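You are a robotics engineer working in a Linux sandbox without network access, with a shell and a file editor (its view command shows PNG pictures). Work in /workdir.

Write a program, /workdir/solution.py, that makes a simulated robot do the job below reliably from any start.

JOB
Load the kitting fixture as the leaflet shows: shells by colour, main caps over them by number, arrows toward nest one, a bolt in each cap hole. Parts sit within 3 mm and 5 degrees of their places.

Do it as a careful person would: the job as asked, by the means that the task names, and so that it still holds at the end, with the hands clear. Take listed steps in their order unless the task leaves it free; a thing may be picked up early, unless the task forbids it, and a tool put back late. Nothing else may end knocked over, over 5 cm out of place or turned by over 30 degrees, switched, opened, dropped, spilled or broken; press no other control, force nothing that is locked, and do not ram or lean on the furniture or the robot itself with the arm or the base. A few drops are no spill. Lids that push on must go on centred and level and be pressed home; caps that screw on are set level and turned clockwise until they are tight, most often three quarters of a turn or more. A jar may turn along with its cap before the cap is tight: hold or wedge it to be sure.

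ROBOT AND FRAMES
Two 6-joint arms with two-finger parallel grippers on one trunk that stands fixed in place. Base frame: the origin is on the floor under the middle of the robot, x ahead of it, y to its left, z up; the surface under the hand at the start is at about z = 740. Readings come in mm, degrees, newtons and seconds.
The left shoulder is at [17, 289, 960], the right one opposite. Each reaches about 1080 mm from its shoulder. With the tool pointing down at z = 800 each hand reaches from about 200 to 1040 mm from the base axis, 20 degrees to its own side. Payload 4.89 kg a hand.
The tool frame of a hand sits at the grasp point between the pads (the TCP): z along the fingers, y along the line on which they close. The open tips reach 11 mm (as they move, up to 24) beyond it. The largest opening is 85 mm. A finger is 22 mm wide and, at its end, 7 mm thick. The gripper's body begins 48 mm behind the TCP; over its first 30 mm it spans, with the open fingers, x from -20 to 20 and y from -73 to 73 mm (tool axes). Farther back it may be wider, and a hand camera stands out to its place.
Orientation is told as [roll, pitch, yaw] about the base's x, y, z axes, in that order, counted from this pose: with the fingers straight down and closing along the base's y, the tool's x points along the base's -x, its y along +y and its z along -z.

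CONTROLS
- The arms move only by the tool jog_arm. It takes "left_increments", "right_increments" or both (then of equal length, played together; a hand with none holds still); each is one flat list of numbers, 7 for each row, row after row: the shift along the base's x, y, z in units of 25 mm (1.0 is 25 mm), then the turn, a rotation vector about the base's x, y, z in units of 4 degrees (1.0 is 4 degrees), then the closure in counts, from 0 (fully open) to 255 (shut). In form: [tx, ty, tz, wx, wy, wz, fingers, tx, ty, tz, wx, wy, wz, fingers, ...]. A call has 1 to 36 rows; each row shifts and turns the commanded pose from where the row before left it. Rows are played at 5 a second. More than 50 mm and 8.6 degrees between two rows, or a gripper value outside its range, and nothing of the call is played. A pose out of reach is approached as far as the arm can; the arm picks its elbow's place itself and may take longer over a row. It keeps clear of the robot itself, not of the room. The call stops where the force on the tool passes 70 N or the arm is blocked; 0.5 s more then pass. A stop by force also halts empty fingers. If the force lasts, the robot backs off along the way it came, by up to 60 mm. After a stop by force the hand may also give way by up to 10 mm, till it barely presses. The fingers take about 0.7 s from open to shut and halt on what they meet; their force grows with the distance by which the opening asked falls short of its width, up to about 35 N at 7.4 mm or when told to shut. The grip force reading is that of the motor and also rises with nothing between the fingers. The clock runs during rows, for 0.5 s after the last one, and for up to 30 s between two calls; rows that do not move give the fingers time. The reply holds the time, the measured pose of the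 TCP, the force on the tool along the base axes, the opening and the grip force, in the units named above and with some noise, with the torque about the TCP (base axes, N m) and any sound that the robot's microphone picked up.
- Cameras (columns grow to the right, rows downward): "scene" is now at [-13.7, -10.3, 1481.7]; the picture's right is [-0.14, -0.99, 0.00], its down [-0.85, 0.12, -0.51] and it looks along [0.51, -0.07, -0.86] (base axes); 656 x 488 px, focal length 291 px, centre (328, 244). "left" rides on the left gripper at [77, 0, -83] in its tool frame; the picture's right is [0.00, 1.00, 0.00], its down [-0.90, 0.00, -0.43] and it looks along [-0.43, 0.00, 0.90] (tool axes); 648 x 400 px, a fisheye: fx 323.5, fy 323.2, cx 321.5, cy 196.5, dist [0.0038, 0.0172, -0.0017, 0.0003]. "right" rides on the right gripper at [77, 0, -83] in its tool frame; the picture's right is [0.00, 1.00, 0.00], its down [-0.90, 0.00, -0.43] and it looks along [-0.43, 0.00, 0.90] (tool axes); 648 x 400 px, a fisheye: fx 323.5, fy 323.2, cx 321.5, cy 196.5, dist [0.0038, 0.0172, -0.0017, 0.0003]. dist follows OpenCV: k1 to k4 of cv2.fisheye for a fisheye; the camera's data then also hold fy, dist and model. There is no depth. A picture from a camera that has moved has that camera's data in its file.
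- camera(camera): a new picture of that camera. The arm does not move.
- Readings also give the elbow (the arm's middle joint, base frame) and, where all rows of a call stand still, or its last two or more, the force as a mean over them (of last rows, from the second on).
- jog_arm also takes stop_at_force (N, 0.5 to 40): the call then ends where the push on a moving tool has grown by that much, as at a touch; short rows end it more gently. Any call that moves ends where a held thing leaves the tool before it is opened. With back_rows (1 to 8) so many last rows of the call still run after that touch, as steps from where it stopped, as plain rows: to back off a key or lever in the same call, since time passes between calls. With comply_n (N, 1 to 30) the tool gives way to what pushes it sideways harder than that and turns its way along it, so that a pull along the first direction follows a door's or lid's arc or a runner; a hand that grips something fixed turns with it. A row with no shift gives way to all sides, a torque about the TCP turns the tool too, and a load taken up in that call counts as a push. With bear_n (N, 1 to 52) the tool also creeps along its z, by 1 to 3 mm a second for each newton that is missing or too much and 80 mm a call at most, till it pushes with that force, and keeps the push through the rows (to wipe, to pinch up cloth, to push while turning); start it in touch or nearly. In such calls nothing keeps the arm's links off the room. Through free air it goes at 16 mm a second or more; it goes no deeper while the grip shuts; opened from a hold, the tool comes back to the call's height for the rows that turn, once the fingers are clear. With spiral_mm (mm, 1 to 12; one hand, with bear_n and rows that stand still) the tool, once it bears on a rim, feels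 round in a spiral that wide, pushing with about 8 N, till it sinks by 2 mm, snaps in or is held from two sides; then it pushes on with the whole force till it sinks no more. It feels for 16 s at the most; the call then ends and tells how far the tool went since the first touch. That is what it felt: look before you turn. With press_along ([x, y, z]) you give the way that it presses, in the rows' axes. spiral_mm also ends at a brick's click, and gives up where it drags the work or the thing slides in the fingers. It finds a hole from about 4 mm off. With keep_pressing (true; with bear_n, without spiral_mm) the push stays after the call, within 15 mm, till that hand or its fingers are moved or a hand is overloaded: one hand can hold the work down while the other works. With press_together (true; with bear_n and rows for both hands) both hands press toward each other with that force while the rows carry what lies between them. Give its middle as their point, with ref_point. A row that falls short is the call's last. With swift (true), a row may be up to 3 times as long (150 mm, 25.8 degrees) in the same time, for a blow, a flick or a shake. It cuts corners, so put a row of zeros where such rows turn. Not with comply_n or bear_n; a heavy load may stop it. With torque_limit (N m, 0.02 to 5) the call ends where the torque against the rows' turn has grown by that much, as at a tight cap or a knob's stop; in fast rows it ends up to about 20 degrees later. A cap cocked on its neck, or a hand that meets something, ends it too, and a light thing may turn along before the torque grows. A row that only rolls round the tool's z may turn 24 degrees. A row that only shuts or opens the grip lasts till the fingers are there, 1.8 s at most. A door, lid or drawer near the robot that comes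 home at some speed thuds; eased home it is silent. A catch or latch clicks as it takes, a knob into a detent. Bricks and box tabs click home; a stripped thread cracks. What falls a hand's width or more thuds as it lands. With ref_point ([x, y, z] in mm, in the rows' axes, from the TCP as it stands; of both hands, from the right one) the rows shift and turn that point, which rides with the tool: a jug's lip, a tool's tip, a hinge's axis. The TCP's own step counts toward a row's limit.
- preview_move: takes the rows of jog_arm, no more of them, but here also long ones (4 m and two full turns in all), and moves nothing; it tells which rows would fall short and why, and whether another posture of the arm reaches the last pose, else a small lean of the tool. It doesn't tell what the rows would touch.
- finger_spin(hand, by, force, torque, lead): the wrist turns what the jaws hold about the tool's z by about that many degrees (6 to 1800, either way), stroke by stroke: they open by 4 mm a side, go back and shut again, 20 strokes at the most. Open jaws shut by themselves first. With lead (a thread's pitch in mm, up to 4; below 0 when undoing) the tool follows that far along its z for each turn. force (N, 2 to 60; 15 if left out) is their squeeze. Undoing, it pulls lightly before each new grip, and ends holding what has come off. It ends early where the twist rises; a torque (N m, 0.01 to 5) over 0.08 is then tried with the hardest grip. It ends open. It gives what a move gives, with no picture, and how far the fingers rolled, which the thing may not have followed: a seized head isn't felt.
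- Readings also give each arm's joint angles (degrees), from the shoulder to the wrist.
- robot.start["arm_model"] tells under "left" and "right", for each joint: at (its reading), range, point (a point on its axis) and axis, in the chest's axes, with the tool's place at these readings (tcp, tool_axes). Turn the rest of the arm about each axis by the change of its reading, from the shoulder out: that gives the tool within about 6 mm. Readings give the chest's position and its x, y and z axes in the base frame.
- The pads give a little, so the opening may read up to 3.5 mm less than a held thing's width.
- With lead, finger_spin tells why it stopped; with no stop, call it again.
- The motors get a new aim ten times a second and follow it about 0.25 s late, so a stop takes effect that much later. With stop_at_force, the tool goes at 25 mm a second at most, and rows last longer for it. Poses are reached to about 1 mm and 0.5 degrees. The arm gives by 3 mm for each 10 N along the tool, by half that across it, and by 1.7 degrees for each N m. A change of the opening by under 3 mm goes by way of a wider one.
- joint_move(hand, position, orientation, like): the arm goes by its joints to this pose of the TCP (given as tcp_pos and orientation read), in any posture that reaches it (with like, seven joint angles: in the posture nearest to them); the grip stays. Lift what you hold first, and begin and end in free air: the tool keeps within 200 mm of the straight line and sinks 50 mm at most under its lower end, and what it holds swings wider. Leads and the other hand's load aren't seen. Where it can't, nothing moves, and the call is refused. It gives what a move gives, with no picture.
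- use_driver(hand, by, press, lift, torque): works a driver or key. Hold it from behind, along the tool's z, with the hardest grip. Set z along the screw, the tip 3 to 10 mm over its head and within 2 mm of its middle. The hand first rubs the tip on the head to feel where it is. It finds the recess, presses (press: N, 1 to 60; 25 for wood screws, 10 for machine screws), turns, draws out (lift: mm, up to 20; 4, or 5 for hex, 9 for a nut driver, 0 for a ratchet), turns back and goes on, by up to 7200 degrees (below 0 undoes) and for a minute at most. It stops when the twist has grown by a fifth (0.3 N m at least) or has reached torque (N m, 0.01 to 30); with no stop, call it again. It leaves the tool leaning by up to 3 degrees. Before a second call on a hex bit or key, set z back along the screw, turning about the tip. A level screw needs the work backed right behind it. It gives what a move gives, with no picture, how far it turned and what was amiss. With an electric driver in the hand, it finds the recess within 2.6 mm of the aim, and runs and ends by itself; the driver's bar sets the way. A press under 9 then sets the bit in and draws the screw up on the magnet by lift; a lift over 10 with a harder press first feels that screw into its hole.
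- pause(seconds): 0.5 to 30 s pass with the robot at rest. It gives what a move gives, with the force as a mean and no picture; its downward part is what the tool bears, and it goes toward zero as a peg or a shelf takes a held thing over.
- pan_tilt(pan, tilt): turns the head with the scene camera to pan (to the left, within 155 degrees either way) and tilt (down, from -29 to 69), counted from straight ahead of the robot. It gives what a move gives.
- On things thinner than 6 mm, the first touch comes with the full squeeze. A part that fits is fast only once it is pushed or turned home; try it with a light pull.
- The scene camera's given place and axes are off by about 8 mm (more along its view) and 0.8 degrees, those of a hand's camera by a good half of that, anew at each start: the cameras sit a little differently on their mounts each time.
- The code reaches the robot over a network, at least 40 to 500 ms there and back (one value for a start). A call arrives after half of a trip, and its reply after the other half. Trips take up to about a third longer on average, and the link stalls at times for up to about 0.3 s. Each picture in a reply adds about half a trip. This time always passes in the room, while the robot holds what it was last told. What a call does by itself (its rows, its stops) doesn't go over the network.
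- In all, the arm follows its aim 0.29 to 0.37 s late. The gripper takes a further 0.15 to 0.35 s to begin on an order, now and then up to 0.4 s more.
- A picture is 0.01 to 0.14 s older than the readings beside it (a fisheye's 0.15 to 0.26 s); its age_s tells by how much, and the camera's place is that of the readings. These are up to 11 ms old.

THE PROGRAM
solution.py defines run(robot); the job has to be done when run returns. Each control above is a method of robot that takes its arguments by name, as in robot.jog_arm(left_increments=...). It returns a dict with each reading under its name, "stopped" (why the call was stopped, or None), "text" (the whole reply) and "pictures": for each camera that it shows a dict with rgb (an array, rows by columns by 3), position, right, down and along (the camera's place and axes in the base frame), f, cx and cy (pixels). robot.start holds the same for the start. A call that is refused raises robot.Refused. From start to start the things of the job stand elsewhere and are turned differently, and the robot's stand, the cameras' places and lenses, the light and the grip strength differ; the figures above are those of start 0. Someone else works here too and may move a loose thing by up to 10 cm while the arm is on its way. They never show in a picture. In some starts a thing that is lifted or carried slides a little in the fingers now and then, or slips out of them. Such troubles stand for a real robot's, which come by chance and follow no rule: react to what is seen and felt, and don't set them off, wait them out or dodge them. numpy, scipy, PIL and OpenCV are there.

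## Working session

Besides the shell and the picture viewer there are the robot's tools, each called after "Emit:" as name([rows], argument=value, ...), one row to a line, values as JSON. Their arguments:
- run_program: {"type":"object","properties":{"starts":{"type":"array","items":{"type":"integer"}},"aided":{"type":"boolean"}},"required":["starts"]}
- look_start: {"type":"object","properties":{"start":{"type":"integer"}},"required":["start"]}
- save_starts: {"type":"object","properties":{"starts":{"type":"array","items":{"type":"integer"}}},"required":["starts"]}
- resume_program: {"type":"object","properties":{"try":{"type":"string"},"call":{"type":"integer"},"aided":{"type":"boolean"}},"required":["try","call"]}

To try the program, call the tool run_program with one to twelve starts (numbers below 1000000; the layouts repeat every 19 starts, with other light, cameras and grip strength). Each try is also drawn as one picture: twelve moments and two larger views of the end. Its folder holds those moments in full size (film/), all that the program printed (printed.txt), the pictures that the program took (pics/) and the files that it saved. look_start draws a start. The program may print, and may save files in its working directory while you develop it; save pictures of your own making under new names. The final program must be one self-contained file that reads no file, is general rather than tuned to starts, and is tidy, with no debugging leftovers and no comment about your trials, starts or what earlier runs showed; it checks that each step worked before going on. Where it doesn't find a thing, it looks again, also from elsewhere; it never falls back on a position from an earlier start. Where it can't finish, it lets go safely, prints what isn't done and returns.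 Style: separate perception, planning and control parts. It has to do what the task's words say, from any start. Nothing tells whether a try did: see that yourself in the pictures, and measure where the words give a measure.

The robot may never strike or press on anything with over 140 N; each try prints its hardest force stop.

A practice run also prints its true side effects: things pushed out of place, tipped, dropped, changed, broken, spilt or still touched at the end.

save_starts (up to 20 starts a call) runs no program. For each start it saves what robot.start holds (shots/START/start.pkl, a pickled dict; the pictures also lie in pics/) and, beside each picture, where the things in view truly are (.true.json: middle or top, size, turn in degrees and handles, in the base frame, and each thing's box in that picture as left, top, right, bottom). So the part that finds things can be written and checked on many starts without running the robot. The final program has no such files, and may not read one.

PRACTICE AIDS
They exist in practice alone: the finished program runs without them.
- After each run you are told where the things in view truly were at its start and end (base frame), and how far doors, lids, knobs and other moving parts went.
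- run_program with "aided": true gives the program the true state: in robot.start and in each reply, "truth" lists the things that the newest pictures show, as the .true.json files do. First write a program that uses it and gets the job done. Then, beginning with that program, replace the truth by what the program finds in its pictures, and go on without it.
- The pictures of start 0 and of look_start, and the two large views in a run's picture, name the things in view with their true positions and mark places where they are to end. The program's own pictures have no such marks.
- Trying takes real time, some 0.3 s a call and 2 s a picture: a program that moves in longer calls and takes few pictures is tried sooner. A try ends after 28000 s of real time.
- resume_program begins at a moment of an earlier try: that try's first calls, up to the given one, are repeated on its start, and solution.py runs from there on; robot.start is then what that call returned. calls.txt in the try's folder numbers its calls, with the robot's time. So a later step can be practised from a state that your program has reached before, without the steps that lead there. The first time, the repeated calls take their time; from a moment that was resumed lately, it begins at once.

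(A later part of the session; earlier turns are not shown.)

```bash
cd /workdir; cat src/p2_perception.py src/p3_recognition.py
```

```text
# ======================================================================================
# Perception: pictures, and fitting models to them
# ======================================================================================

# Seen from inside a face of each look, the change of (r, g, b) across its edge.
EDGE_STEP = {
    RED: (-1, 0.5, 0.5), GREEN: (1, -1, 0), BLUE: (0.7, 0.3, -1), YELLOW: (-0.5, -0.5, 0.6),
    WHITE: (-0.4, -0.4, -0.4), BEIGE: (-0.7, -0.2, -0.2), BLACK: (0.6, 0.6, 0.6),
}


def ramp(values, zero, one):
    return np.clip((values - zero) / (one - zero), 0, 1)


def colour_measures(tone):
    r, g, b = np.moveaxis(tone, -1, 0)
    return (r + g + b) / 3, (r - g) / (r + g + 0.1), ((r + g) / 2 - b) / ((r + g) / 2 + b + 0.1)


def likeness(tone, bench_redness):
    """For each look, how well each pixel of a balanced picture suits it (0 to 1)."""
    light, redness, yellowness = colour_measures(tone)
    suits = np.ones((ANY + 1,) + light.shape, np.float32)
    suits[RED] = ramp(redness, 0.12, 0.25) * ramp(yellowness, 0.45, 0.35)
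    suits[GREEN] = ramp(redness / bench_redness, 1.6, 2.3) * ramp(yellowness, -0.05, 0.03) * ramp(light, 0.12, 0.2)
    suits[BLUE] = ramp(yellowness, -0.1, -0.2) * ramp(light, 0.16, 0.24)
    suits[YELLOW] = ramp(yellowness, 0.18, 0.3) * ramp(redness, 0.22, 0.14) * ramp(redness, -0.12, -0.06)
    suits[TINTED] = suits[:TINTED].max(0)
    plain = 1 - suits[TINTED]
    greenish = ramp(redness / bench_redness, 0.3, 0.6)
    suits[BENCH] = plain * greenish * ramp(light, 0.26, 0.38)
    neutral = plain - suits[BENCH]
    suits[WHITE] = neutral * ramp(light, 0.45, 0.65)
    suits[BEIGE] = neutral * ramp(light + 2 * np.clip(yellowness, -0.05, 0.1), 0.38, 0.56)
    suits[BLACK] = plain * ramp(light, 0.34, 0.22)
    suits[GREY] = np.maximum(neutral * ramp(light, 0.66, 0.46), plain * ramp(light, 0.46, 0.36)) * ramp(light, 0.12, 0.22)
    suits[DARK] = np.maximum(suits[BLACK], suits[GREY])
    suits[METAL] = np.maximum(neutral, 0.8 * plain * ramp(light, 0.65, 0.45)) * ramp(light, 0.1, 0.22)
    return suits.astype(np.float16)


class Camera:
    """What is learnt about a camera: how it sits on its mount, what has to be added to the places
    that its arm tells, and the colour that it gives white."""

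    def __init__(self):
        self.mount, self.shift = np.zeros(6), np.zeros(3)
        self.white = self.rays = None


class View:
    """One picture with its camera, and what the known things should look like in it."""

    def __init__(self, picture, camera, grippers):
        self.camera, self.grippers = camera, grippers
        self.rgb = np.asarray(picture["rgb"], np.uint8)
        self.height, self.width = self.rgb.shape[:2]
        left, _, right = np.linalg.svd(np.array([picture[k] for k in ("right", "down", "along")], float).T)
        self.stated = frame(picture["position"], left @ right)
        self.focal = np.float32([picture["f"], picture.get("fy", picture["f"])])
        self.centre = np.float32([picture["cx"], picture["cy"]])
        self.bend = [float(k) for k in picture["dist"]] if picture.get("model") == "fisheye" else None
        if camera.white is None:
            paleness = self.rgb.min(2)
            low, high = np.percentile(paleness, (96, 99))
            camera.white = self.rgb[(paleness >= low) & (paleness <= high)].mean(0)
        if camera.rays is None:
            camera.rays = self.rays(np.dstack(np.indices(self.rgb.shape[:2])[::-1])).astype(np.float32)
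        self.balance()

    def balance(self):
        """Take out the camera's colour cast, and set the exposure by the bench."""
        self.tone = self.rgb / self.camera.white.astype(np.float32)
        smooth = cv2.GaussianBlur(self.tone, (0, 0), 0.7)
        light, redness, yellowness = colour_measures(smooth[::3, ::3])
        bench = (redness < -0.035) & (redness > -0.2) & (np.abs(yellowness) < 0.08) & (light > 0.3)
        gain, bench_redness = 1.0, -0.08
        if bench.mean() > 0.04:
            gain, bench_redness = 0.68 / float(np.median(light[bench])), float(np.median(redness[bench]))
        self.tone *= gain
        self.suits = likeness(smooth * gain, bench_redness)
        self.depth = np.full((self.height, self.width), 1e4, np.float32)
        self.explained = np.full_like(self.depth, 0.5)

    @property
    def pose(self):
        return shifted(self.stated @ nudge(self.camera.mount), self.camera.shift)

    def bent(self, angle):
        square = angle * angle
        k1, k2, k3, k4 = self.bend
        return 1 + square * (k1 + square * (k2 + square * (k3 + square * k4)))

    def pixels(self, local):
        """Where points of the camera's frame lie in the picture."""
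        x, y, z = np.moveaxis(local, -1, 0)
        if self.bend is None:
            scale = 1 / np.maximum(z, 1e-3)
        else:
            radius = np.sqrt(x * x + y * y) + 1e-6
            angle = np.minimum(np.arctan2(radius, z), 1.6)
            scale = angle * self.bent(angle) / radius
        return np.stack([x * scale, y * scale], -1) * self.focal + self.centre

    def project(self, points):
        return self.pixels(apply(inverse(self.pose), points))

    def rays(self, pixels):
        """The directions of pixels in the camera's frame."""
        flat = (pixels - self.centre) / self.focal
        if self.bend is None:
            return unit(np.concatenate([flat, np.ones_like(flat[..., :1])], -1))
        angle = seen = np.linalg.norm(flat, axis=-1, keepdims=True)
        for _ in range(5):
            angle = seen / self.bent(angle)
        return np.concatenate([unit(flat) * np.sin(angle), np.cos(angle)], -1)

    def at_height(self, rays, z):
        """Where rays come down to a height; very far off if they do not."""
        pose = self.pose
        rays = rays @ pose[:3, :3].T
        return pose[:3, 3] + rays * ((z - pose[2, 3]) / np.minimum(rays[..., 2], -1e-3))[..., None]

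    def cells(self, pixels):
        """Flat pixel indices, and which of them lie inside the picture."""
        u, v = pixels[..., 0] + 0.5, pixels[..., 1] + 0.5
        inside = (u > 2) & (u < self.width - 2) & (v > 2) & (v < self.height - 2)
        return np.where(inside, v.astype(np.int32) * self.width + u.astype(np.int32), 0), inside

    def sample(self, pixels):
        pixels = pixels.astype(np.float32)
        return cv2.remap(self.tone, pixels[..., 0], pixels[..., 1], cv2.INTER_LINEAR, None, cv2.BORDER_REPLICATE)

    def shows(self, points):
        """Which points lie in the picture and behind nothing that is known."""
        local = apply(inverse(self.pose), points)
        cells, inside = self.cells(self.pixels(local))
        return inside & (np.linalg.norm(local, axis=-1) < self.depth.take(cells) + 8)

    def hides(self, shape, pose, points):
        """Which of its own points a shape hides."""
        depth = np.full_like(self.depth, 1e4)
        self.draw(shape, pose, ANY, depth, np.zeros(depth.shape, np.uint8))
        local = apply(inverse(self.pose) @ pose, points)
        farthest = cv2.dilate(depth, np.ones((3, 3), np.uint8)).take(self.cells(self.pixels(local))[0])
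        return np.linalg.norm(local, axis=-1) > farthest + 3

    def patch(self, pose, xs, ys):
        """The picture as it lies on the x-y plane of a pose."""
        x, y = np.meshgrid(xs, ys, indexing="ij")
        return self.sample(self.project(apply(pose, np.stack([x, y, 0 * x], -1))))

    def draw(self, shape, pose, look, depths, looks):
        """Draw a shape's faces into pictures of depths and looks, where they are in front."""
        to_shape = inverse(pose) @ self.pose
        pixels, planes = self.project(apply(pose, shape.outlines)), shape.planes @ to_shape
        size = (self.width, self.height)
        lows = np.clip(np.minimum.reduceat(pixels, shape.starts[:-1]), 0, size).astype(int)
        highs = np.clip(np.maximum.reduceat(pixels, shape.starts[:-1]) + 2, 0, size).astype(int)
        for i in np.flatnonzero((planes[:, 3] > 0) & (highs > lows).all(1)):
            box = np.s_[lows[i, 1]:highs[i, 1], lows[i, 0]:highs[i, 0]]
            outline = np.clip(pixels[shape.starts[i]:shape.starts[i + 1]] - lows[i], -2000, 2000)
            covered = cv2.fillPoly(np.zeros(looks[box].shape, np.uint8), [np.int32(outline * 8)], 1, shift=3)
            depth = planes[i, 3] / np.maximum(self.camera.rays[box] @ -planes[i, :3].astype(np.float32), 1e-6)
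            nearer = (covered > 0) & (depth < depths[box])
            depths[box][nearer] = depth[nearer]
            looks[box][nearer] = shape.faces[i].look if look is None else look

    def expect(self, things, world):
        """Draw the known things, to tell which pixels they explain and what they hide."""
        self.depth[:] = 1e4
        on_bench = world.from_edge(self.at_height(self.camera.rays[::4, ::4], BENCH_Z)) > 6
        looks = cv2.resize(np.uint8(np.where(on_bench, BENCH, ANY)), (self.width, self.height), interpolation=0)
        for thing in [*things, *self.grippers]:
            self.draw(*thing, self.depth, looks)
        self.explained[:] = 0.3
        for look in np.flatnonzero(np.bincount(looks.ravel())):
            near = cv2.dilate(np.uint8(looks == look), np.ones((7, 7), np.uint8)) > 0
            self.explained[near] = np.maximum(self.explained[near], self.suits[look][near])


def evidence(views, shape, poses, count=400):
    """For each pose: how many more pixels the shape explains than the known things do alone,
    how many suit it, how many it covers, and how many it would if nothing hid it."""
    chosen, weight = shape.probes(count)
    points, normals = shape.points[chosen].astype(np.float32), shape.normals[chosen].astype(np.float32)
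    sums = np.zeros((4, len(poses)))
    for view in views:
        relative = (inverse(view.pose) @ poses).astype(np.float32)
        first = shape.looks[chosen] * view.depth.size
        for at in range(0, len(poses), 200):
            batch = relative[at:at + 200]
            local = apply(batch, points)
            eyes = -np.einsum("nji,nj->ni", batch[:, :3, :3], batch[:, :3, 3])
            facing = np.maximum(eyes @ normals.T - np.einsum("ij,ij->i", points, normals), 0)
            distance = np.sqrt(np.einsum("nij,nij->ni", local, local))
            cells, inside = view.cells(view.pixels(local))
            whole = facing / (distance * distance * distance)
            area = whole * (inside & (distance < view.depth.take(cells) + 8))
            suited = (area * view.suits.take(first + cells)).sum(1)
            found = [suited - (area * view.explained.take(cells)).sum(1), suited, area.sum(1), whole.sum(1)]
            sums[:, at:at + 200] += np.array(found) * weight * view.focal.prod()
    return sums


def varied(shape, poses, changes, axes):
    """Poses shifted along, and turned about, axes through the shape's middle."""
    pivots = frame(apply(poses, shape.middle[None])[..., 0, :], axes)
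    return pivots @ nudge(changes) @ inverse(pivots) @ poses


def climb(views, shape, poses, spread, axes=np.eye(3), weigh=None, keep=12, rounds=10):
    """From many guesses, the few distinct poses that explain most, best first.

    `weigh` may turn poses and the pixels that they explain into a better measure.
    """
    rng = np.random.default_rng(0)

    def merit(candidates, count):
        gain = evidence(views, shape, candidates, count)[0]
        return gain if weigh is None else weigh(candidates, gain)

    def best_of(candidates, merits, most):
        marks = apply(candidates, shape.middle + shape.radius * np.eye(3)[[0, 2]]).reshape(-1, 6)
        chosen, merits = [], merits.copy()
        while len(chosen) < most and np.isfinite(merits.max()):
            chosen.append(merits.argmax())
            merits[np.abs(marks - marks[chosen[-1]]).max(1) < 0.25 * shape.radius] = -np.inf
        return candidates[chosen]

    poses = best_of(poses, merit(poses, 160), keep)
    for scale in np.geomspace(1, 0.1, rounds):
        changes = rng.normal(size=(len(poses), 40, 6)) * spread * scale * rng.uniform(0.3, 1, (1, 40, 1))
        changes[:, 0] = 0
        brood = varied(shape, poses[:, None], changes, axes)
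        merits = merit(brood.reshape(-1, 4, 4), 300 if scale > 0.3 else 700).reshape(len(poses), -1)
        parents = brood[np.arange(len(poses)), merits.argmax(1)]
        poses = best_of(parents, merits.max(1), max(3, int(0.75 * len(poses))))
    return poses


class Edges:
    """A shape's edges as one picture shows them, sought within `reach` pixels of a pose."""

    def __init__(self, view, shape, pose, reach, spin):
        pose = pose @ spin
        relative = inverse(view.pose) @ pose
        sight = inverse(relative)[:3, 3] - shape.edge_points
        facing, beyond = (np.einsum("ij,ij->i", sight, n) for n in (shape.edge_normals, shape.edge_beyond))
        chosen = np.flatnonzero((facing > 0) & (beyond < 0))
        chosen = chosen[view.shows(apply(pose, shape.edge_points[chosen]))]
        if len(chosen):
            chosen = chosen[~view.hides(shape, pose, shape.edge_points[chosen])]
        self.view, self.points = view, shape.edge_points[chosen]
        self.pixels, self.outward = np.zeros((2, 0, 2))
        self.lengths, self.weights = np.zeros((2, 0))
        self.support = 0
        if len(chosen):
            pixels = view.pixels(apply(relative, self.points))
            ways = view.pixels(apply(relative, self.points + shape.edge_ways[chosen])) - pixels
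            self.outward = unit(ways[:, ::-1] * (-1, 1))
            offsets, strength = self.steps(pixels, shape.edge_looks[chosen], reach)
            self.pixels = pixels + offsets[:, None] * self.outward
            self.lengths = np.minimum(np.linalg.norm(ways, axis=1) * shape.edge_lengths[chosen], 4) / 4
            self.weights = strength * self.lengths
            self.support = self.weights @ ramp(np.abs(offsets), reach, 0) / self.lengths.sum()
        self.points = apply(spin, self.points)

    def steps(self, pixels, looks, reach):
        """How far outward of each pixel the fitting change of colour lies, and how clear it is."""
        offsets = np.arange(-reach - 3, reach + 3.01, 0.5)
        profiles = self.view.sample(pixels[:, None] + offsets[:, None] * self.outward[:, None])
        slopes = gaussian_filter1d(profiles, 1.6, axis=1, order=1) * 6
        response = np.linalg.norm(slopes, axis=2) / 2
        for look in set(looks) & set(EDGE_STEP):
            response[looks == look] = slopes[looks == look] @ np.float32(EDGE_STEP[look])
        before, here, after = response[:, 5:-7], response[:, 6:-6], response[:, 7:-5]
        peaks = np.sqrt(np.maximum(here, 0)) * (here >= before) * (here > after)
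        best = np.arange(len(pixels)), (peaks / (1 + (offsets[6:-6] / reach) ** 2)).argmax(1)
        curve = np.minimum(before[best] - 2 * here[best] + after[best], -1e-6)
        between = np.clip(0.25 * (before[best] - after[best]) / curve, -0.25, 0.25)
        return offsets[6:-6][best[1]] + between, ramp(peaks[best] ** 2, 0.03, 0.15)
< truncated lines 284-351 >
...operty
    def is_likely(self):
        return self.area > 100 and self.suits > 0.6

    @property
    def is_good(self):
        return self.is_likely and self.adds > 0


def prepare(views, world, without=None):
    for view in views:
        view.expect(world.things(without), world)


def find_standing(views, shape, xs, ys, yaws):
    """The best place on a grid for a thing that stands upright on the bench."""
    x, y, yaw = (grid.ravel() for grid in np.meshgrid(xs, ys, yaws))
    guesses = frame(np.c_[x, y, np.full(len(x), BENCH_Z)], turn(np.outer(yaw, Z)))
    return Sighting(views, shape, climb(views, shape, guesses, np.array([14, 14, 0, 0, 0, 6]), rounds=16)[0])


def find_station(view, world):
    """Put the fixture, the bolt rack and the leaflet of the head's picture in the world; False if one is not seen."""
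    fixture = fixture_shape([TINTED] * 5)
    found = find_standing([view], fixture, range(300, 850, 20), range(-350, 351, 16), range(-30, 31, 10))
    world.fixed = {"fixture": (fixture, found.pose, None)}
    x, y = found.pose[:2, 3]
    searches = [("rack", rack_shape(), None, (-250, 200), 600, range(-90, 90, 15)),
                ("leaflet", leaflet_shape(), ANY, (90, 300), 250, range(-30, 31, 10))]
    for name, shape, look, (near, far), aside, yaws in searches:
        if found.is_good:
            prepare([view], world)
            found = find_standing([view], shape, x + np.arange(near, far, 20), y + np.arange(-aside, aside, 20), yaws)
            world.fixed[name] = (shape, refine([view], shape, found.pose, np.array([15, 15, 0, 0, 0, 5])), look)
    return found.is_good


def refine_fixed(views, world, name):
    """Improve the pose of the rack or the leaflet from the hands' pictures."""
    shape, pose, look = world.fixed.pop(name)
    prepare(views, world)
    spread = np.array([10, 10, 0, 0, 0, 2])
    pose = refine(views, shape, climb(views, shape, pose[None], spread, rounds=14)[0], spread)
    world.fixed[name] = (shape, pose, look)


def find_bench(views, world):
    """The corners of the bench's outline, from where its colour shows."""
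    places = Terrain.places()[::4, ::4]
    points = np.concatenate([places, np.full(places.shape[:2] + (1,), BENCH_Z)], -1)
    green = np.zeros(places.shape[:2], np.uint8)
    for view in views:
        cells, inside = view.cells(view.project(points))
        green |= inside & (view.suits[BENCH].take(cells) > 0.6)
    green = cv2.morphologyEx(green, cv2.MORPH_OPEN, np.ones((5, 5), np.uint8))
    _, regions, measures, _ = cv2.connectedComponentsWithStats(cv2.dilate(green, np.ones((5, 5), np.uint8)))
    seen = places[(green > 0) & (regions == 1 + measures[1:, cv2.CC_STAT_AREA].argmax())]
    local = (seen - world.fixture[:2, 3]) @ world.fixture[:2, :2]
    (near, right), (far, left) = np.percentile(local, (0.3, 99.7), axis=0)
    return rectangle(near - 4, far + 4, right - 4, left + 4) @ world.fixture[:2, :2].T + world.fixture[:2, 3]


def calibrate(views, world):
    """Fit the fixture's pose and the cameras' mounts together to the colour patches.

    Returns the pose, and the share of the patches' edges that it fits within a pixel.
    """
    shape, pose, _ = world.fixed["fixture"]
    patches, cameras = patches_shape([TINTED] * 5), list(dict.fromkeys(view.camera for view in views))
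    edges = []
    for view in views:
        view.expect([], world)
        view.explained[:] = 0.5
        seen = climb([view], shape, pose[None], np.array([12, 12, 4, 0, 0, 1.5]), rounds=14)[0]
        view.expect([(shape, seen, None)], world)
        edges.append(edges_of(view, patches, refine([view], patches, seen, np.array([5, 5, 5, 1, 1, 1])), 2))

    def adopt(values):
        for camera, own in zip(cameras, values[3:].reshape(-1, 9)):
            camera.mount, camera.shift = own[:6], own[6:]
        return pose @ frame((*values[:2], 0), turn(values[2] * Z))

    def errors_of(values):
        fixture = adopt(values)
        return np.concatenate([e.errors(fixture) for e in edges])

    spread = np.r_[30, 30, 5, np.tile(np.repeat([5, 0.6, 0.6], 3), len(cameras))]
    values = np.zeros(len(spread))
    for tolerance in (40, 8, 2.5, 1):
        values = fit_edges(errors_of, values, spread, np.concatenate([e.weights for e in edges]), tolerance)
        if tolerance < 8:
            for view in views:
                view.expect([(shape, adopt(values), None)], world)
            edges = [edges_of(view, patches, adopt(values), 2) for view in views]
    return adopt(values), np.mean(np.abs(errors_of(values)) < 1)


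def fields(views, pose, half_sizes, step):
    """Each good view of a flat field in the x-y plane of a pose, with the pixels that it covers."""
    xs, ys = (np.arange(-half, half + 0.01, step) for half in half_sizes)
    corners = apply(pose, np.c_[rectangle(xs[0], xs[-1], ys[0], ys[-1]), np.zeros(4)])
    for view in views:
        if unit(view.pose[:3, 3] - pose[:3, 3]) @ pose[:3, 2] > 0.45 and view.shows(corners).all():
            yield view, view.patch(pose, xs, ys), cv2.contourArea(view.project(corners).astype(np.float32))


def balance_on_labels(views, fixture):
    """Set each camera's white by the fixture's number labels."""
    for camera in {view.camera for view in views}:
        own = [view for view in views if view.camera is camera]
        whites = [np.percentile(patch, 70, axis=(0, 1)) for place in LABEL_PLACES
                  for _, patch, _ in fields(own, fixture @ frame(place), (9, 11), 1)]
        cast = np.median(whites, axis=0)
        camera.white = camera.white * cast / cast.mean()
        for view in own:
            view.balance()


def read_colours(views, fixture):
    """The colour of each nest's patch; None for one that is not clear."""
    colours = []
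    for place in PATCH_PLACES:
        point = apply(fixture, place)
        votes = [view.suits[:TINTED].reshape(TINTED, -1)[:, view.cells(view.project(point))[0]]
                 for view in views if view.shows(point)]
        share = np.mean(votes, axis=0) if votes else np.zeros(TINTED)
        colours.append(int(share.argmax()) if share.max() > 0.5 else None)
    return colours


def glyph(patch):
    """A label's digit at a standard place and size, as a vector of length one."""
    light = patch.mean(2)
    paper, dark = np.percentile(light, (75, 4))
    ink = np.clip((paper - light) / (paper - dark + 0.02) - 0.25, 0, 0.75)
    moments = cv2.moments(ink)
    mass = moments["m00"] + 1e-6
    scale = np.sqrt(moments["mu02"] / mass) / 6 + 1e-3
    warp = np.array([[scale, 0, moments["m10"] / mass - 12 * scale], [0, scale, moments["m01"] / mass - 14 * scale]])
    digit = cv2.warpAffine(ink, warp, (25, 29), flags=cv2.INTER_LINEAR | cv2.WARP_INVERSE_MAP)
    digit = cv2.GaussianBlur(digit, (0, 0), 1.0).ravel()
    return unit(digit - digit.mean())


def read_digits(views, fixture):
    """The nests' numbers as the fixture's labels show them, to compare the caps' numbers with."""
    found = [list(fields(views, fixture @ frame(place), (9.5, 10), 0.4)) for place in LABEL_PLACES]
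    return np.array([unit(sum(glyph(patch) * area for _, patch, area in seen)) for seen in found])


def read_cap(views, world, pose):
    """A cap's pose with the arrow the right way round, and how well each number fits its labels.

    Both ways round fit the body alike. Labels that no view shows give no score.
    """
    xs, ys = np.meshgrid(np.arange(-9, 9.1, 0.5), np.arange(-10, 10.1, 0.5), indexing="ij")
    outline = CAP_ARROW.astype(np.float32)
    arrow = np.array([cv2.pointPolygonTest(outline, point, False) > 0 for point in zip(xs.ravel(), ys.ravel())])
    pointing = unit(arrow * 1.0 - arrow[::-1])
    seen = fields(views, pose @ frame(58.4 * Z), (9, 10), 0.5)
    if sum(area * ramp(colour_measures(patch)[2], 0.1, 0.3).ravel() @ pointing for _, patch, area in seen) < 0:
        pose = pose @ frame(axes=turn(180 * Z))
    scores, total = np.zeros(5), 0
    for label in CAP_LABELS:
        for _, patch, area in fields(views, pose @ label, (5.4, 5.6), 0.25):
            if area > 120:
                scores, total = scores + area * (world.digits @ glyph(patch)), total + area
    return pose, scores / max(total, 1)


def resting(shape, axes, level=BENCH_Z):
    """Poses with given axes whose lowest point lies at a level, above the origin."""
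    lowest = (axes[..., 2, :] @ shape.corners.T).min(-1)
    return frame(np.multiply.outer(level - lowest, Z), axes)


def settled(part, pose):
    """A pose that is nearly one of lying flat on the bench, made exactly so. A bolt, which is the
    same all round, gets the spin that puts its y level."""
    if part.kind is BOLT:
        axis = pose[:3, 2]
        level = unit(np.cross(Z, axis)) if angle_to(axis, Z) > 8 else swing(Z, axis) @ Y
        return frame(pose[:3, 3], np.array([np.cross(level, axis), level, axis]).T)
    for rest in part.kind.rests:
        up = pose[:3, :3] @ rest[2]
        flat = resting(part.shape, swing(up, Z) @ pose[:3, :3])
        shift = apply(pose, part.shape.middle) - apply(flat, part.shape.middle)
        if angle_to(up, Z) < 5 and abs(shift[2]) < 3:
            return shifted(flat, shift * (1, 1, 0))
    return pose


def guesses_from(views, part, rng, count, anyhow):
    """Poses that put some point of a part on a pixel of its look that nothing known explains.

    It stands upright on the bench, or with `anyhow` lies in any way on anything.
    """
    shape, guesses = part.shape, []
    look = {SHELL: part.label, CAP: GREY, BOLT: BLACK}[part.kind]
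    for view in views:
        odd = view.suits[look] - view.explained
        if anyhow and part.kind is SHELL:
            odd = np.maximum(odd, 0.6 * (view.suits[METAL] - view.explained))
        rows, columns = np.nonzero(cv2.erode(odd, np.ones((2, 2), np.uint8)) > 0.25)
        if len(rows):
            chosen = rng.choice(len(rows), count, p=odd[rows, columns] ** 3 / np.sum(odd[rows, columns] ** 3))
            rests = part.kind.rests[rng.integers(len(part.kind.rests), size=count) * anyhow]
            tipped = anyhow & (rng.random(count) < 0.6)
            axes = turn(np.outer(rng.uniform(0, 360, count), Z)) @ rests
            axes = turn(rng.normal(size=(count, 3)) * 25 * tipped[:, None]) @ axes
            level = BENCH_Z + anyhow * rng.choice([0, 0, PLATE_TOP, NEST_FLOOR, RACK_TOP, 60], count)
            poses = resting(shape, axes, level)
            own = shape.points if anyhow else shape.points[shape.looks == look]
            points = np.einsum("nij,nj->ni", axes, own[rng.integers(len(own), size=count)]) + poses[:, :3, 3]
            hits = view.at_height(view.camera.rays[rows[chosen], columns[chosen]], points[:, 2])
            guesses.append(shifted(poses, hits - points))
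    return np.concatenate(guesses) if guesses else np.zeros((0, 4, 4))


def find_upright(views, world, part):
    """The likeliest place of a part that stands upright on the bench, or None."""
    prepare(views, world, part)
    guesses = guesses_from(views, part, np.random.default_rng(0), 1500, False)
    guesses = guesses[(world.from_edge(guesses[:, :3, 3]) > 0) & (world.ground.at(guesses[:, :3, 3]) < BENCH_Z + 1)]
    if not len(guesses):
        return None
    spread = np.array([5, 5, 0, 0, 0, 12])
    found = [Sighting(views, part.shape, pose) for pose in climb(views, part.shape, guesses, spread)]
    best = max(found, key=lambda sighting: sighting.is_good * sighting.merit)
    return Sighting(views, part.shape, refine(views, part.shape, best.pose, spread)) if best.is_good else None


def find_fallen(views, world, part, near, within):
    """The likeliest pose of a part that lies anyhow within a distance of a point, or None."""
    prepare(views, world, part)
    shape, terrain = part.shape, world.terrain(part)
    points = shape.points[shape.probes(120)[0]]

    def plausibility(poses):
        placed = apply(poses, points)
        sunk = ramp(terrain.at(placed, -2) - placed[..., 2], 2, 8).mean(1)
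        afloat = np.maximum((placed[..., 2] - terrain.at(placed, 4)).min(1) - 3, 0)
        return np.exp(-6 * sunk) / (1 + (afloat / 6) ** 2)

    def weigh(poses, gains):
        return np.minimum(gains, gains * plausibility(poses))

    guesses = guesses_from(views, part, np.random.default_rng(len(views)), 12000, True)
    middles = apply(guesses, shape.middle[None])[:, 0]
    guesses = guesses[(np.linalg.norm((middles - near)[:, :2], axis=1) < within) & (world.from_edge(middles) > 0)]
    guesses = guesses[np.argsort(-plausibility(guesses), kind="stable")[:12000]]
    poses = np.zeros((0, 4, 4))
    if len(guesses):
        poses = climb(views, shape, guesses, np.array([6, 6, 5, 12, 12, 12]), weigh=weigh, keep=40, rounds=14)
        poses = climb(views, shape, poses, np.array([3, 3, 3, 12, 12, 12]), weigh=weigh, keep=4)
    found = [Sighting(views, shape, refine(views, shape, pose, np.array([2, 2, 2, 4, 4, 4]))) for pose in poses]
    for seat in world.vacant(world.seats(part) + world.rack_holes() * (part.kind is BOLT), part):
        if views and np.linalg.norm((seat[:3, 3] - near)[:2]) < within:
            found.append(Sighting(views, shape, refine(views, shape, seat, np.array([1, 1, 0.3, 1, 1, 1]))))
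    found = [sighting for sighting in found if sighting.is_good]
    return max(found, key=lambda sighting: sighting.merit, default=None)


def track(views, world, part, pose, spread):
    """Find a part again near a pose."""
    prepare(views, world, part)
    spread = np.asarray(spread, float)
    near = climb(views, part.shape, pose[None], spread, rounds=7)[0]
    return Sighting(views, part.shape, refine(views, part.shape, near, spread, expected=pose))


def fit_in_hand(view, shape, tool, start, expected):
    """The pads leave a part free only to slide along them and to turn about the line on which they close."""
    return refine([view], shape, start, np.array([3, 0.4, 3, 0.7, 8, 0.7]), tool[:3, :3], expected)


def find_in_hand(view, world, part, tool, held):
    """How a part sits between the fingers, as a sighting in the base frame."""
    prepare([view], world, part)
    shape, expected = part.shape, tool @ held
    steady = Sighting([view], shape, fit_in_hand(view, shape, tool, expected, expected))
    edges = edges_of(view, shape, steady.pose, 2)
    if not len(edges.points):
        return steady
    slides = product(np.arange(-9, 9.1, 1.5), [0], np.arange(-9, 12.1, 1.5), [0], np.arange(-24, 24.1, 1.5), [0])
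    pads = tool @ frame(12 * Z)
    guesses = pads @ nudge(np.array(list(slides))) @ inverse(pads) @ steady.pose
    starts = climb([view], shape, guesses, np.array([1.5, 0, 1.5, 0, 2, 0]), tool[:3, :3], keep=5, rounds=6,
                   weigh=lambda poses, gains: gains + steady.area * edges.share_at(poses))
    slid = max((Sighting([view], shape, fit_in_hand(view, shape, tool, start, start)) for start in starts[:2]),
               key=lambda sighting: sighting.merit)
    return slid if slid.merit > steady.merit + 0.015 * steady.area else steady
```

```bash
cd /workdir; sed -n 280,330p src/p2_perception.py; sed -n 1,30p src/p3_recognition.py; cat src/p4_planning.py
```

```text
        best = np.arange(len(pixels)), (peaks / (1 + (offsets[6:-6] / reach) ** 2)).argmax(1)
        curve = np.minimum(before[best] - 2 * here[best] + after[best], -1e-6)
        between = np.clip(0.25 * (before[best] - after[best]) / curve, -0.25, 0.25)
        return offsets[6:-6][best[1]] + between, ramp(peaks[best] ** 2, 0.03, 0.15)

    def errors(self, pose):
        return np.einsum("ij,ij->i", self.view.project(apply(pose, self.points)) - self.pixels, self.outward)

    def share_at(self, poses):
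        """For poses near this one, the share of the edges that has a change of colour across it."""
        relative = (inverse(self.view.pose) @ poses).astype(np.float32)
        pixels = self.view.pixels(apply(relative, self.points[::2].astype(np.float32)))
        outside, inside = (self.view.sample(pixels + way * self.outward[::2]) for way in (1.2, -1.2))
        return ramp(np.abs(outside - inside).mean(2), 0.02, 0.1) @ self.lengths[::2] / (self.lengths[::2].sum() + 1)


def edges_of(view, shape, pose, reach):
    return max((Edges(view, shape, pose, reach, spin) for spin in shape.spins), key=lambda edges: edges.support)


def fit_edges(errors_of, values, spread, weights, tolerance):
    """Gauss-Newton steps toward the values that make edge errors small and stray little from zero
    for their `spread`. Edges that stay much farther off than `tolerance` count little."""
    for _ in range(4):
        errors = errors_of(values)
        slopes = np.array([errors_of(values + 0.01 * step) - errors for step in np.eye(len(values))]) / 0.01
        trust = weights / (1 + (errors / tolerance) ** 2) ** 2
        stiffness = np.diag(np.maximum(spread, 0.01) ** -2.0)
        values = values - np.linalg.solve((slopes * trust) @ slopes.T + stiffness,
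                                          (slopes * trust) @ errors + stiffness @ values)
    return values


def refine(views, shape, pose, spread, axes=np.eye(3), expected=None):
    """Fit a pose to the edges in the pictures; `spread` tells how far it may stray from the expected one."""
    expected = pose if expected is None else expected
    pivot = frame(apply(expected, shape.middle), axes)
    step = inverse(pivot) @ pose @ inverse(expected) @ pivot
    change = np.r_[step[:3, 3], turn_of(step[:3, :3]), 0]
    for reach in (4, 3, 2):
        edges = [edges_of(view, shape, varied(shape, expected, change[:6], axes), reach) for view in views]

        def errors_of(values):
            guess, blur_growth = varied(shape, expected, values[:6], axes), values[6]
            return np.concatenate([e.errors(guess) for e in edges]) + blur_growth

        weights = np.concatenate([e.weights for e in edges])
        change = fit_edges(errors_of, change, np.r_[spread, 0.3], weights, 0.7 * reach)
    return varied(shape, expected, change[:6], axes)


# ======================================================================================
# Perception: finding the things
# ======================================================================================


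class Sighting:
    """A pose found for a shape: the share of it that suits the pictures, the share that nothing
    else explains, and the pixels that it covers."""

    def __init__(self, views, shape, pose):
        gain, suited, self.area, whole = evidence(views, shape, pose[None], 1500)[:, 0]
        self.shown = self.area / (whole + 1)
        self.pose, self.suits, self.adds = pose, suited / (self.area + 1), gain / (self.area + 1)
        edges = [edges_of(view, shape, pose, 3) for view in views]
        self.traced = sum(e.weights @ ramp(np.abs(e.errors(pose)), 2, 1) for e in edges) / (1 + sum(e.lengths.sum() for e in edges))

    @property
    def merit(self):
        return self.area * (self.adds + 0.5 * (self.traced - 0.4))

    @property
    def is_likely(self):
        return self.area > 100 and self.suits > 0.6

    @property
    def is_good(self):
        return self.is_likely and self.adds > 0


def prepare(views, world, without=None):
# ======================================================================================
# Planning: reach, grasps, places and paths
# ======================================================================================

FULLY_OPEN = 85
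GREATEST_LEAN = 52
CAMERA_IN_TOOL = np.array([77.0, 0.0, -83.0])
CAMERA_SLANT = 25.5


def lean_of(tools):
    return angle_to(tools[..., :3, 2], -Z)


class Arm:
    """Where an arm can go, from the lengths of its links."""

    TOOL, WRIST, SIDEWAYS, SHORTEST, LONGEST, GREATEST_SPIN = 242.0, 100.0, 133.3, 163.0, 808.0, 170.0

    def __init__(self, side, start):
        self.side, self.sign = side, 1 if side == "left" else -1
        self.shoulder = np.add(start["chest position"], start["arm_model"][side]["point"][0])
        self.parked = frame((450, 650 * self.sign, 1010), FINGERS_DOWN)

    def wrist(self, tools):
        """The middle of the wrist, the way along its middle link, and the way from there to the forearm."""
        middle = tools[..., :3, 3] - self.TOOL * tools[..., :3, 2]
        out = np.maximum(np.linalg.norm((middle - self.shoulder)[..., :2], axis=-1), self.SIDEWAYS)
        bearing = np.radians(heading(middle - self.shoulder)) + self.sign * np.arcsin(self.SIDEWAYS / out)
        sideways = np.stack([-np.sin(bearing), np.cos(bearing), 0 * bearing], -1)
        return middle, unit(np.cross(sideways, tools[..., :3, 2])), self.sign * sideways

    def posture(self, tools):
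        """How far the arm is stretched, and the angle of its last joint."""
        middle, link, sideways = self.wrist(tools)
        along, across = tools[..., :3, 2], tools[..., :3, 0]
        stretch = np.linalg.norm(middle + self.WRIST * link + self.SIDEWAYS * sideways - self.shoulder, axis=-1)
        spin = np.arctan2((np.cross(across, link) * along).sum(-1), (link * across).sum(-1))
        outside = np.linalg.norm((middle - self.shoulder)[..., :2], axis=-1) > self.SIDEWAYS + 10
        return stretch * outside, np.degrees(spin)

    def wrist_room(self, tools, terrain):
        """How far the wrist's housings could sink before they touch."""
        middle, link, sideways = self.wrist(tools)
        balls = np.array([middle + back * link + aside * sideways
                          for back, aside in ((60, 0), (125, 0), (self.WRIST, 70), (self.WRIST, 140))])
        return (balls[..., 2] - terrain.at(balls, 44)).min(0) - 58

    def spans(self, tools):
        """Whether poses are neither too near, nor too far, nor up against the other arm's shoulder."""
        stretch = self.posture(tools)[0]
        other = np.linalg.norm(tools[..., :2, 3] - self.shoulder[:2] * (1, -1), axis=-1)
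        return (stretch > self.SHORTEST) & (stretch < self.LONGEST) & (other > 275)

    def strain(self, tools, terrain):
        """A cost for poses near the limits of the arm; endless for those beyond."""
        stretch, spin = self.posture(tools)
        cost = np.maximum(stretch - 740, 0) / 30 + np.maximum(190 - stretch, 0) / 15 + np.maximum(np.abs(spin) - 140, 0) / 30
        usable = self.spans(tools) & (np.abs(spin) < self.GREATEST_SPIN - 6) & (lean_of(tools) < GREATEST_LEAN)
        return np.where(usable & (self.wrist_room(tools, terrain) > 8), cost, np.inf)


class Grasps:
    """Ways to hold a shape: the tool's pose in the shape's frame, the width held, and a cost.

    A family of grasps closes along one direction on some points, from all round. Its spots say
    where on the pads a point may lie: how far off their middle and how far from their tips.
    """

    def __init__(self, shape, families):
        rows, body = [], shape.points[shape.probes(400)[0]]
        for closing, width, points, spots in families:
            reach, start = finger_reach(width), np.cross(closing, np.roll(closing, 1))
            for (point, point_cost), (across, depth, spot_cost), angle, sign in product(
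                    points, spots, range(0, 360, 15), (1, -1)):
                along = turn(angle * closing) @ start
                axes = np.array([np.cross(sign * closing, along), sign * closing, along]).T
                tool = frame(point + axes @ (-across, 0, depth - reach), axes)
                x, y, z = np.abs(apply(inverse(tool), body) + 100 * Z).T - np.array([[0], [0], [100]])
                if z.min() > -44 and np.all(y[(x < 12.5) & (z < reach + 1)] < width / 2 + 1.5):
                    rows.append((tool, width, point_cost + spot_cost))
        self.tools, self.widths, self.costs = (np.array(column) for column in zip(*rows))

    def spun(self, spins):
        """Add the same grasps turned about the shape's z."""
        self.tools = (frame(axes=turn(np.outer(spins, Z)))[:, None] @ self.tools).reshape(-1, 4, 4)
        self.widths, self.costs = np.tile(self.widths, len(spins)), np.tile(self.costs, len(spins))
        return self


@cache
def grasps_of(kind):
    corners = [(7, 4, 3), (-7, 4, 3)]
    if kind is SHELL:
        on_arch = [(25.2 * turn(angle * Y) @ Z, abs(angle) / 15) for angle in (0, 35, -35, 65, -65)]
        return Grasps(shell_shape(RED), [(Y, 19, on_arch, [(0, 13, 0), (0, 7, 1.5), *corners]),
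                                         (X, 52, [(4 * Z, 6)], [(0, 8, 0), (0, 4, 1), *corners])])
    if kind is CAP:
        flanks = [((0, 0, 40), 0)] + [((x, 0, 26), 5) for x in (-42, 42)]
        ends = [((x, 0, HOLE_TOP / 2), 6) for x in (-42, 42)]
        spots = [(0, 16, 0), (0, 9, 1.5), (5, 6, 4), (-5, 6, 4)]
        return Grasps(cap_shape(), [(Y, 24, flanks, spots), (Z, 49, ends, spots)])
    head = (Y, 18, [(87.5 * Z, 0)], [(0, 17, 0), (0, 4, 2), *corners])
    shank = (Y, 9, [(54 * Z, 6), (42 * Z, 8)], [(0, 10, 0), (0, 4, 1), *corners])
    return Grasps(bolt_shape(), [head, shank]).spun((0, 12, 30, 60, 90, 120, 150, 168))


class Transfer:
    """A plan to take a part with an arm and to put it down at a pose."""

    def __init__(self, arm, pick, grasp, width, opening):
        self.arm, self.pick, self.grasp, self.width, self.opening = arm, pick, grasp, width, opening

    def aim_at(self, part):
        """Follow the part to where it is now. On a bolt, which is round, the hand keeps its side."""
        if part.kind is BOLT:
            was = self.pick @ inverse(self.grasp)
            self.grasp = frame(axes=part.pose[:3, :3].T @ swing(was[:3, 2], part.pose[:3, 2]) @ was[:3, :3]) @ self.grasp
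        self.pick = part.pose @ self.grasp


class Release:
    """Where a held part is to end, how far over that it is let go, and how wide the fingers open."""

    def __init__(self, seat, fall, opening, entry):
        self.seat, self.fall, self.opening, self.entry = seat, fall, opening, entry

    def tool(self, held, rise=0):
        return shifted(self.seat @ inverse(held), (self.fall + rise) * Z)


class Planner:
    def __init__(self, world, arms):
        self.world, self.arms = world, arms

    # ---- where to look from

    def viewpoint(self, arm, target, azimuth, slant, distance):
        """A free tool pose whose camera looks at a target, from as near the wished side as can be; or None."""
        terrain = self.world.terrain()
        for farther, aside, steeper in product((0, 40, 90), (0, 25, -25), (0, 20, -20)):
            axes = turn((azimuth + aside) * Z) @ turn((CAMERA_SLANT - slant + steeper) * Y) @ FINGERS_DOWN
            sight = axes @ turn(-CAMERA_SLANT * Y) @ Z
            tool = frame(target - (distance + farther) * sight - axes @ CAMERA_IN_TOOL, axes)
            if arm.strain(tool, terrain) < 2 and terrain.clearance(tool, hand_points(FULLY_OPEN), 10) > 30:
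                return tool
        return None

    # ---- how to hold a part and where to put it

    @staticmethod
    def finger_room(tools, widths, terrain, allowed):
        """For each tool pose, the widest useful opening at which the hand is free once it is raised
        by no more than is allowed (0 if there is none), and that rise."""
        openings, rises = np.zeros(len(tools), int), np.zeros(len(tools))
        for width, play in product(np.unique(widths), (20, 10)):
            open_to = int(min(width + play, FULLY_OPEN))
            chosen = np.flatnonzero((widths == width) & (openings == 0))
            room = np.minimum(terrain.clearance(tools[chosen], hand_points(open_to), 2 + play // 10),
                              terrain.clearance(tools[chosen], hand_points(int(width)), -2))
            free = room + allowed >= 1
            openings[chosen[free]], rises[chosen[free]] = open_to, np.maximum(1 - room[free], 0)
        return openings, rises

    def free_spots(self, part, near):
        """A few places on the bench with room all round, within the reach of both arms."""
        places = Terrain.places()
        taken = (self.world.terrain(part).heights > BENCH_Z + 1) | (self.world.inland < 20)
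        room = np.minimum(cv2.distanceTransform(np.uint8(~taken), cv2.DIST_L2, 3) * Terrain.CELL, 85)[::5, ::5]
        places = places[::5, ::5]
        tools = frame(np.concatenate([places, np.full(places.shape[:2] + (1,), BENCH_Z + 60)], -1), FINGERS_DOWN)
        merit = room - np.linalg.norm(places - near[:2], axis=-1) / 40 - sum(20 * ~arm.spans(tools) for arm in self.arms)
        spots = []
        while len(spots) < 4 and merit.max() > 0:
            best = np.unravel_index(merit.argmax(), merit.shape)
            if room[best] > part.shape.radius + 5:
                spots.append(places[best])
            merit[np.linalg.norm(places - places[best], axis=-1) < 110] = -1
        return spots

    def destinations(self, part, near):
        """Sets of poses to bring a part to, the most useful first: its seats, then places from which
        it is easier to seat. Each comes with costs, the fall allowed and the height of entry."""
        kind, world = part.kind, self.world
        spins = frame(axes=turn(np.outer(kind.spins, Z)))
        for seats in [world.ready_seats(part)] + ([world.rack_holes()] if kind is BOLT else []):
            seats = world.vacant(seats, part)
            if seats:
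                poses = (np.array(seats)[:, None] @ spins).reshape(-1, 4, 4)
                yield poses, np.repeat(np.arange(len(seats)), len(spins)), kind.may_fall[0], kind.entry
        spots, yaws = self.free_spots(part, near), turn(np.outer(range(0, 360, 30), Z))
        for rests in (kind.rests[:1], kind.rests[1:3]):
            if len(rests) and spots:
                axes = (yaws[:, None, None] @ rests[:, None] @ spins[:, :3, :3]).reshape(-1, 3, 3)
                poses = resting(part.shape, axes)
                poses = shifted(poses, -apply(poses, part.shape.middle[None])[:, 0] * (1, 1, 0))
                poses = np.concatenate([shifted(poses, (*spot, 0)) for spot in spots])
                yield poses, np.repeat(np.arange(len(spots)), len(axes)), kind.may_fall[1], 10

    def releases(self, part, destination, holds, terrain):
        """Pairs of a hold and a release at a destination, cheapest first.

        A hold is an arm, the tool's pose now or at the pick, the grasp, its width and a cost.
        """
        seats, seat_costs, may_fall, entry = destination
        costs = np.zeros((len(holds), len(seats)))
        for row, (arm, pick, grasp, _, cost) in zip(costs, holds):
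            tools = seats @ grasp
            turned = np.abs(arm.posture(tools)[1] - arm.posture(pick)[1])
            row[:] = (cost + seat_costs + arm.strain(tools, terrain) + arm.strain(shifted(tools, 70 * Z), terrain) + turned / 200
                      + (lean_of(tools) / 13) ** 2 + np.abs(heading(-tools[:, :3, 0])) / 100)
        order = np.argsort(costs, axis=None, kind="stable")[:min(np.isfinite(costs).sum(), 4000)]
        for at in range(0, len(order), 50):
            rows, columns = np.unravel_index(order[at:at + 50], costs.shape)
            tools = seats[columns] @ np.array([holds[row][2] for row in rows])
            openings, falls = self.finger_room(tools, np.array([holds[row][3] for row in rows]), terrain, may_fall)
            for i in np.flatnonzero(openings):
                yield rows[i], Release(seats[columns[i]], falls[i], openings[i], max(entry - falls[i], 0))

    def transfers(self, part, tools_now, busy_arm):
        """For each kind of destination, the ways to get a part there: pairs of a transfer and a release."""
        terrain, grasps = self.world.terrain(part), grasps_of(part.kind)
        picks = part.pose @ grasps.tools
        askew = np.abs(90 - angle_to(picks[:, :3, 1], Z))
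        chosen = np.flatnonzero((lean_of(picks) < GREATEST_LEAN) & (askew < 40))
        openings = self.finger_room(picks[chosen], grasps.widths[chosen], terrain, 0)[0]
        holds, plans = [], []
        for arm, (i, opening) in product(self.arms, zip(chosen, openings)):
            pick, width = picks[i], grasps.widths[i]
            cost = grasps.costs[i] + (lean_of(pick) / 16) ** 2 + (askew[i] / 20) ** 2 + 3 * (opening < width + 20)
            cost += arm.strain(pick, terrain) + arm.strain(shifted(pick, 70 * Z), terrain) + 1.5 * (arm is not busy_arm)
            if opening and np.isfinite(cost):
                cost += abs(arm.posture(pick)[1] - arm.posture(tools_now[arm.side])[1]) / 300
                holds.append((arm, pick, grasps.tools[i], width, cost))
                plans.append(Transfer(arm, pick, grasps.tools[i], width, opening))
        for destination in self.destinations(part, part.pose[:3, 3]):
            yield ((plans[row], release) for row, release in self.releases(part, destination, holds, terrain))

    def releases_of_held(self, part, arm, tool, held, width):
        """For each kind of destination, the ways to put down a part as it is held."""
        terrain, hold = self.world.terrain(part), (arm, tool, inverse(held), width, 0)
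        for destination in self.destinations(part, tool[:3, 3]):
            yield (release for _, release in self.releases(part, destination, [hold], terrain))

    # ---- how to get there

    def corners(self, arm, start, end, terrain, load_radius):
        """The corners of the cheapest way over the bench. It keeps off tall things, and a load stays
        over the bare bench as long as it can, where a fall would do least harm."""
        places = Terrain.places()[2::5, 2::5]
        heights = terrain.heights.reshape(len(places), 5, -1, 5).max((1, 3)) - BENCH_Z

        def within(radius):
            return cv2.dilate(heights, cv2.getStructuringElement(cv2.MORPH_ELLIPSE, (2 * int(radius / 10) + 1,) * 2))

        def spanned(height):
            return arm.spans(frame(np.dstack([places, 0 * heights + BENCH_Z + height]), FINGERS_DOWN))

        tolls = 1 + 20.0 * (within(100) > 145) + 30.0 * ~spanned(170)
        if load_radius:
            tolls += within(load_radius + 12) / 12 + 3 * (within(170) > 200) + 3 * ~spanned(60)
            tolls += 5 * ramp(self.world.from_edge(places), 110, 30)
        nodes = np.vstack([start[:2], end[:2], places[::5, ::5][(spanned(170) & (self.world.from_edge(places) > 0))[::5, ::5]]])
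        nodes = nodes[np.linalg.norm(nodes - start[:2], axis=1) + np.linalg.norm(nodes - end[:2], axis=1)
                      < np.linalg.norm(start[:2] - end[:2]) + 450].astype(np.float32)
        shares = np.linspace(0.01, 0.99, 40, dtype=np.float32)[:, None]
        rows, columns = Terrain.cells(nodes[:, None, None] * (1 - shares) + nodes[None, :, None] * shares)
        costs = tolls[rows // 5, columns // 5].mean(-1) * np.linalg.norm(nodes[:, None] - nodes, axis=-1) + 40
        following, way = dijkstra(costs, indices=1, return_predecessors=True)[1], [0]
        while way[-1] != 1:
            way.append(following[way[-1]])
        return np.vstack([start[:2], nodes[way[1:-1]], end[:2]])

    def path(self, arm, start, end, gap, load=None, room=30):
        """Tool poses from one pose to another with `room` under the hand and its load; None if the arm
        cannot follow. The load is given as points in the tool frame."""
        terrain, body = self.world.terrain(), hand_points(*gap)
        lowest = BENCH_Z + 150 if load is None else 0
        radius = 0 if load is None else np.ptp(load @ end[:2, :3].T, axis=0).max() / 2
        body = body if load is None else np.vstack([body, load])
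        corners = self.corners(arm, start[:3, 3], end[:3, 3], terrain, radius)
        marks = np.r_[0, np.cumsum(np.linalg.norm(np.diff(corners, axis=0), axis=1) + 1e-3)]
        leans = [turn_of(swing(-Z, pose[:3, 2])) for pose in (start, end)]
        yaws = [heading(-(turn(-lean) @ pose[:3, 0])) for lean, pose in zip(leans, (start, end))]
        short = wrapped(yaws[1] - yaws[0])
        for yaw in (short, short - 360 * np.sign(short)):
            count = int(max(marks[-1] / 8, (abs(yaw) + np.linalg.norm(leans[1] - leans[0])) / 3)) + 2
            along = np.linspace(0, marks[-1], count)
            share = ramp(along, 0, max(marks[-1] - 120, 0.6 * marks[-1]))[:, None]
            axes = turn(leans[0] + share * (leans[1] - leans[0])) @ turn((yaws[0] + share * yaw) * Z) @ FINGERS_DOWN
            poses = frame(np.c_[np.interp(along, marks, corners[:, 0]), np.interp(along, marks, corners[:, 1]), 0 * along], axes)
            heights = room - np.minimum(terrain.clearance(poses, body, 8), arm.wrist_room(poses, terrain))
            heights = np.maximum(heights, min(lowest, max(start[2, 3], end[2, 3])))
            heights[[0, -1]] = np.maximum(heights[[0, -1]], (start[2, 3], end[2, 3]))
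            for _ in range(12):
                heights += 15 * (arm.posture(shifted(poses, np.outer(heights, Z)))[0] < arm.SHORTEST)
            slack = np.maximum(np.abs(along[:, None] - along) - 20, 0)
            poses = shifted(poses, np.outer((heights - 0.8 * slack).max(1), Z))
            stretch, spin = arm.posture(poses)
            if np.abs(spin).max() < arm.GREATEST_SPIN + 3 and stretch.min() > arm.SHORTEST - 5 and stretch.max() < arm.LONGEST + 5:
                return [*poses, end]
        return None
```

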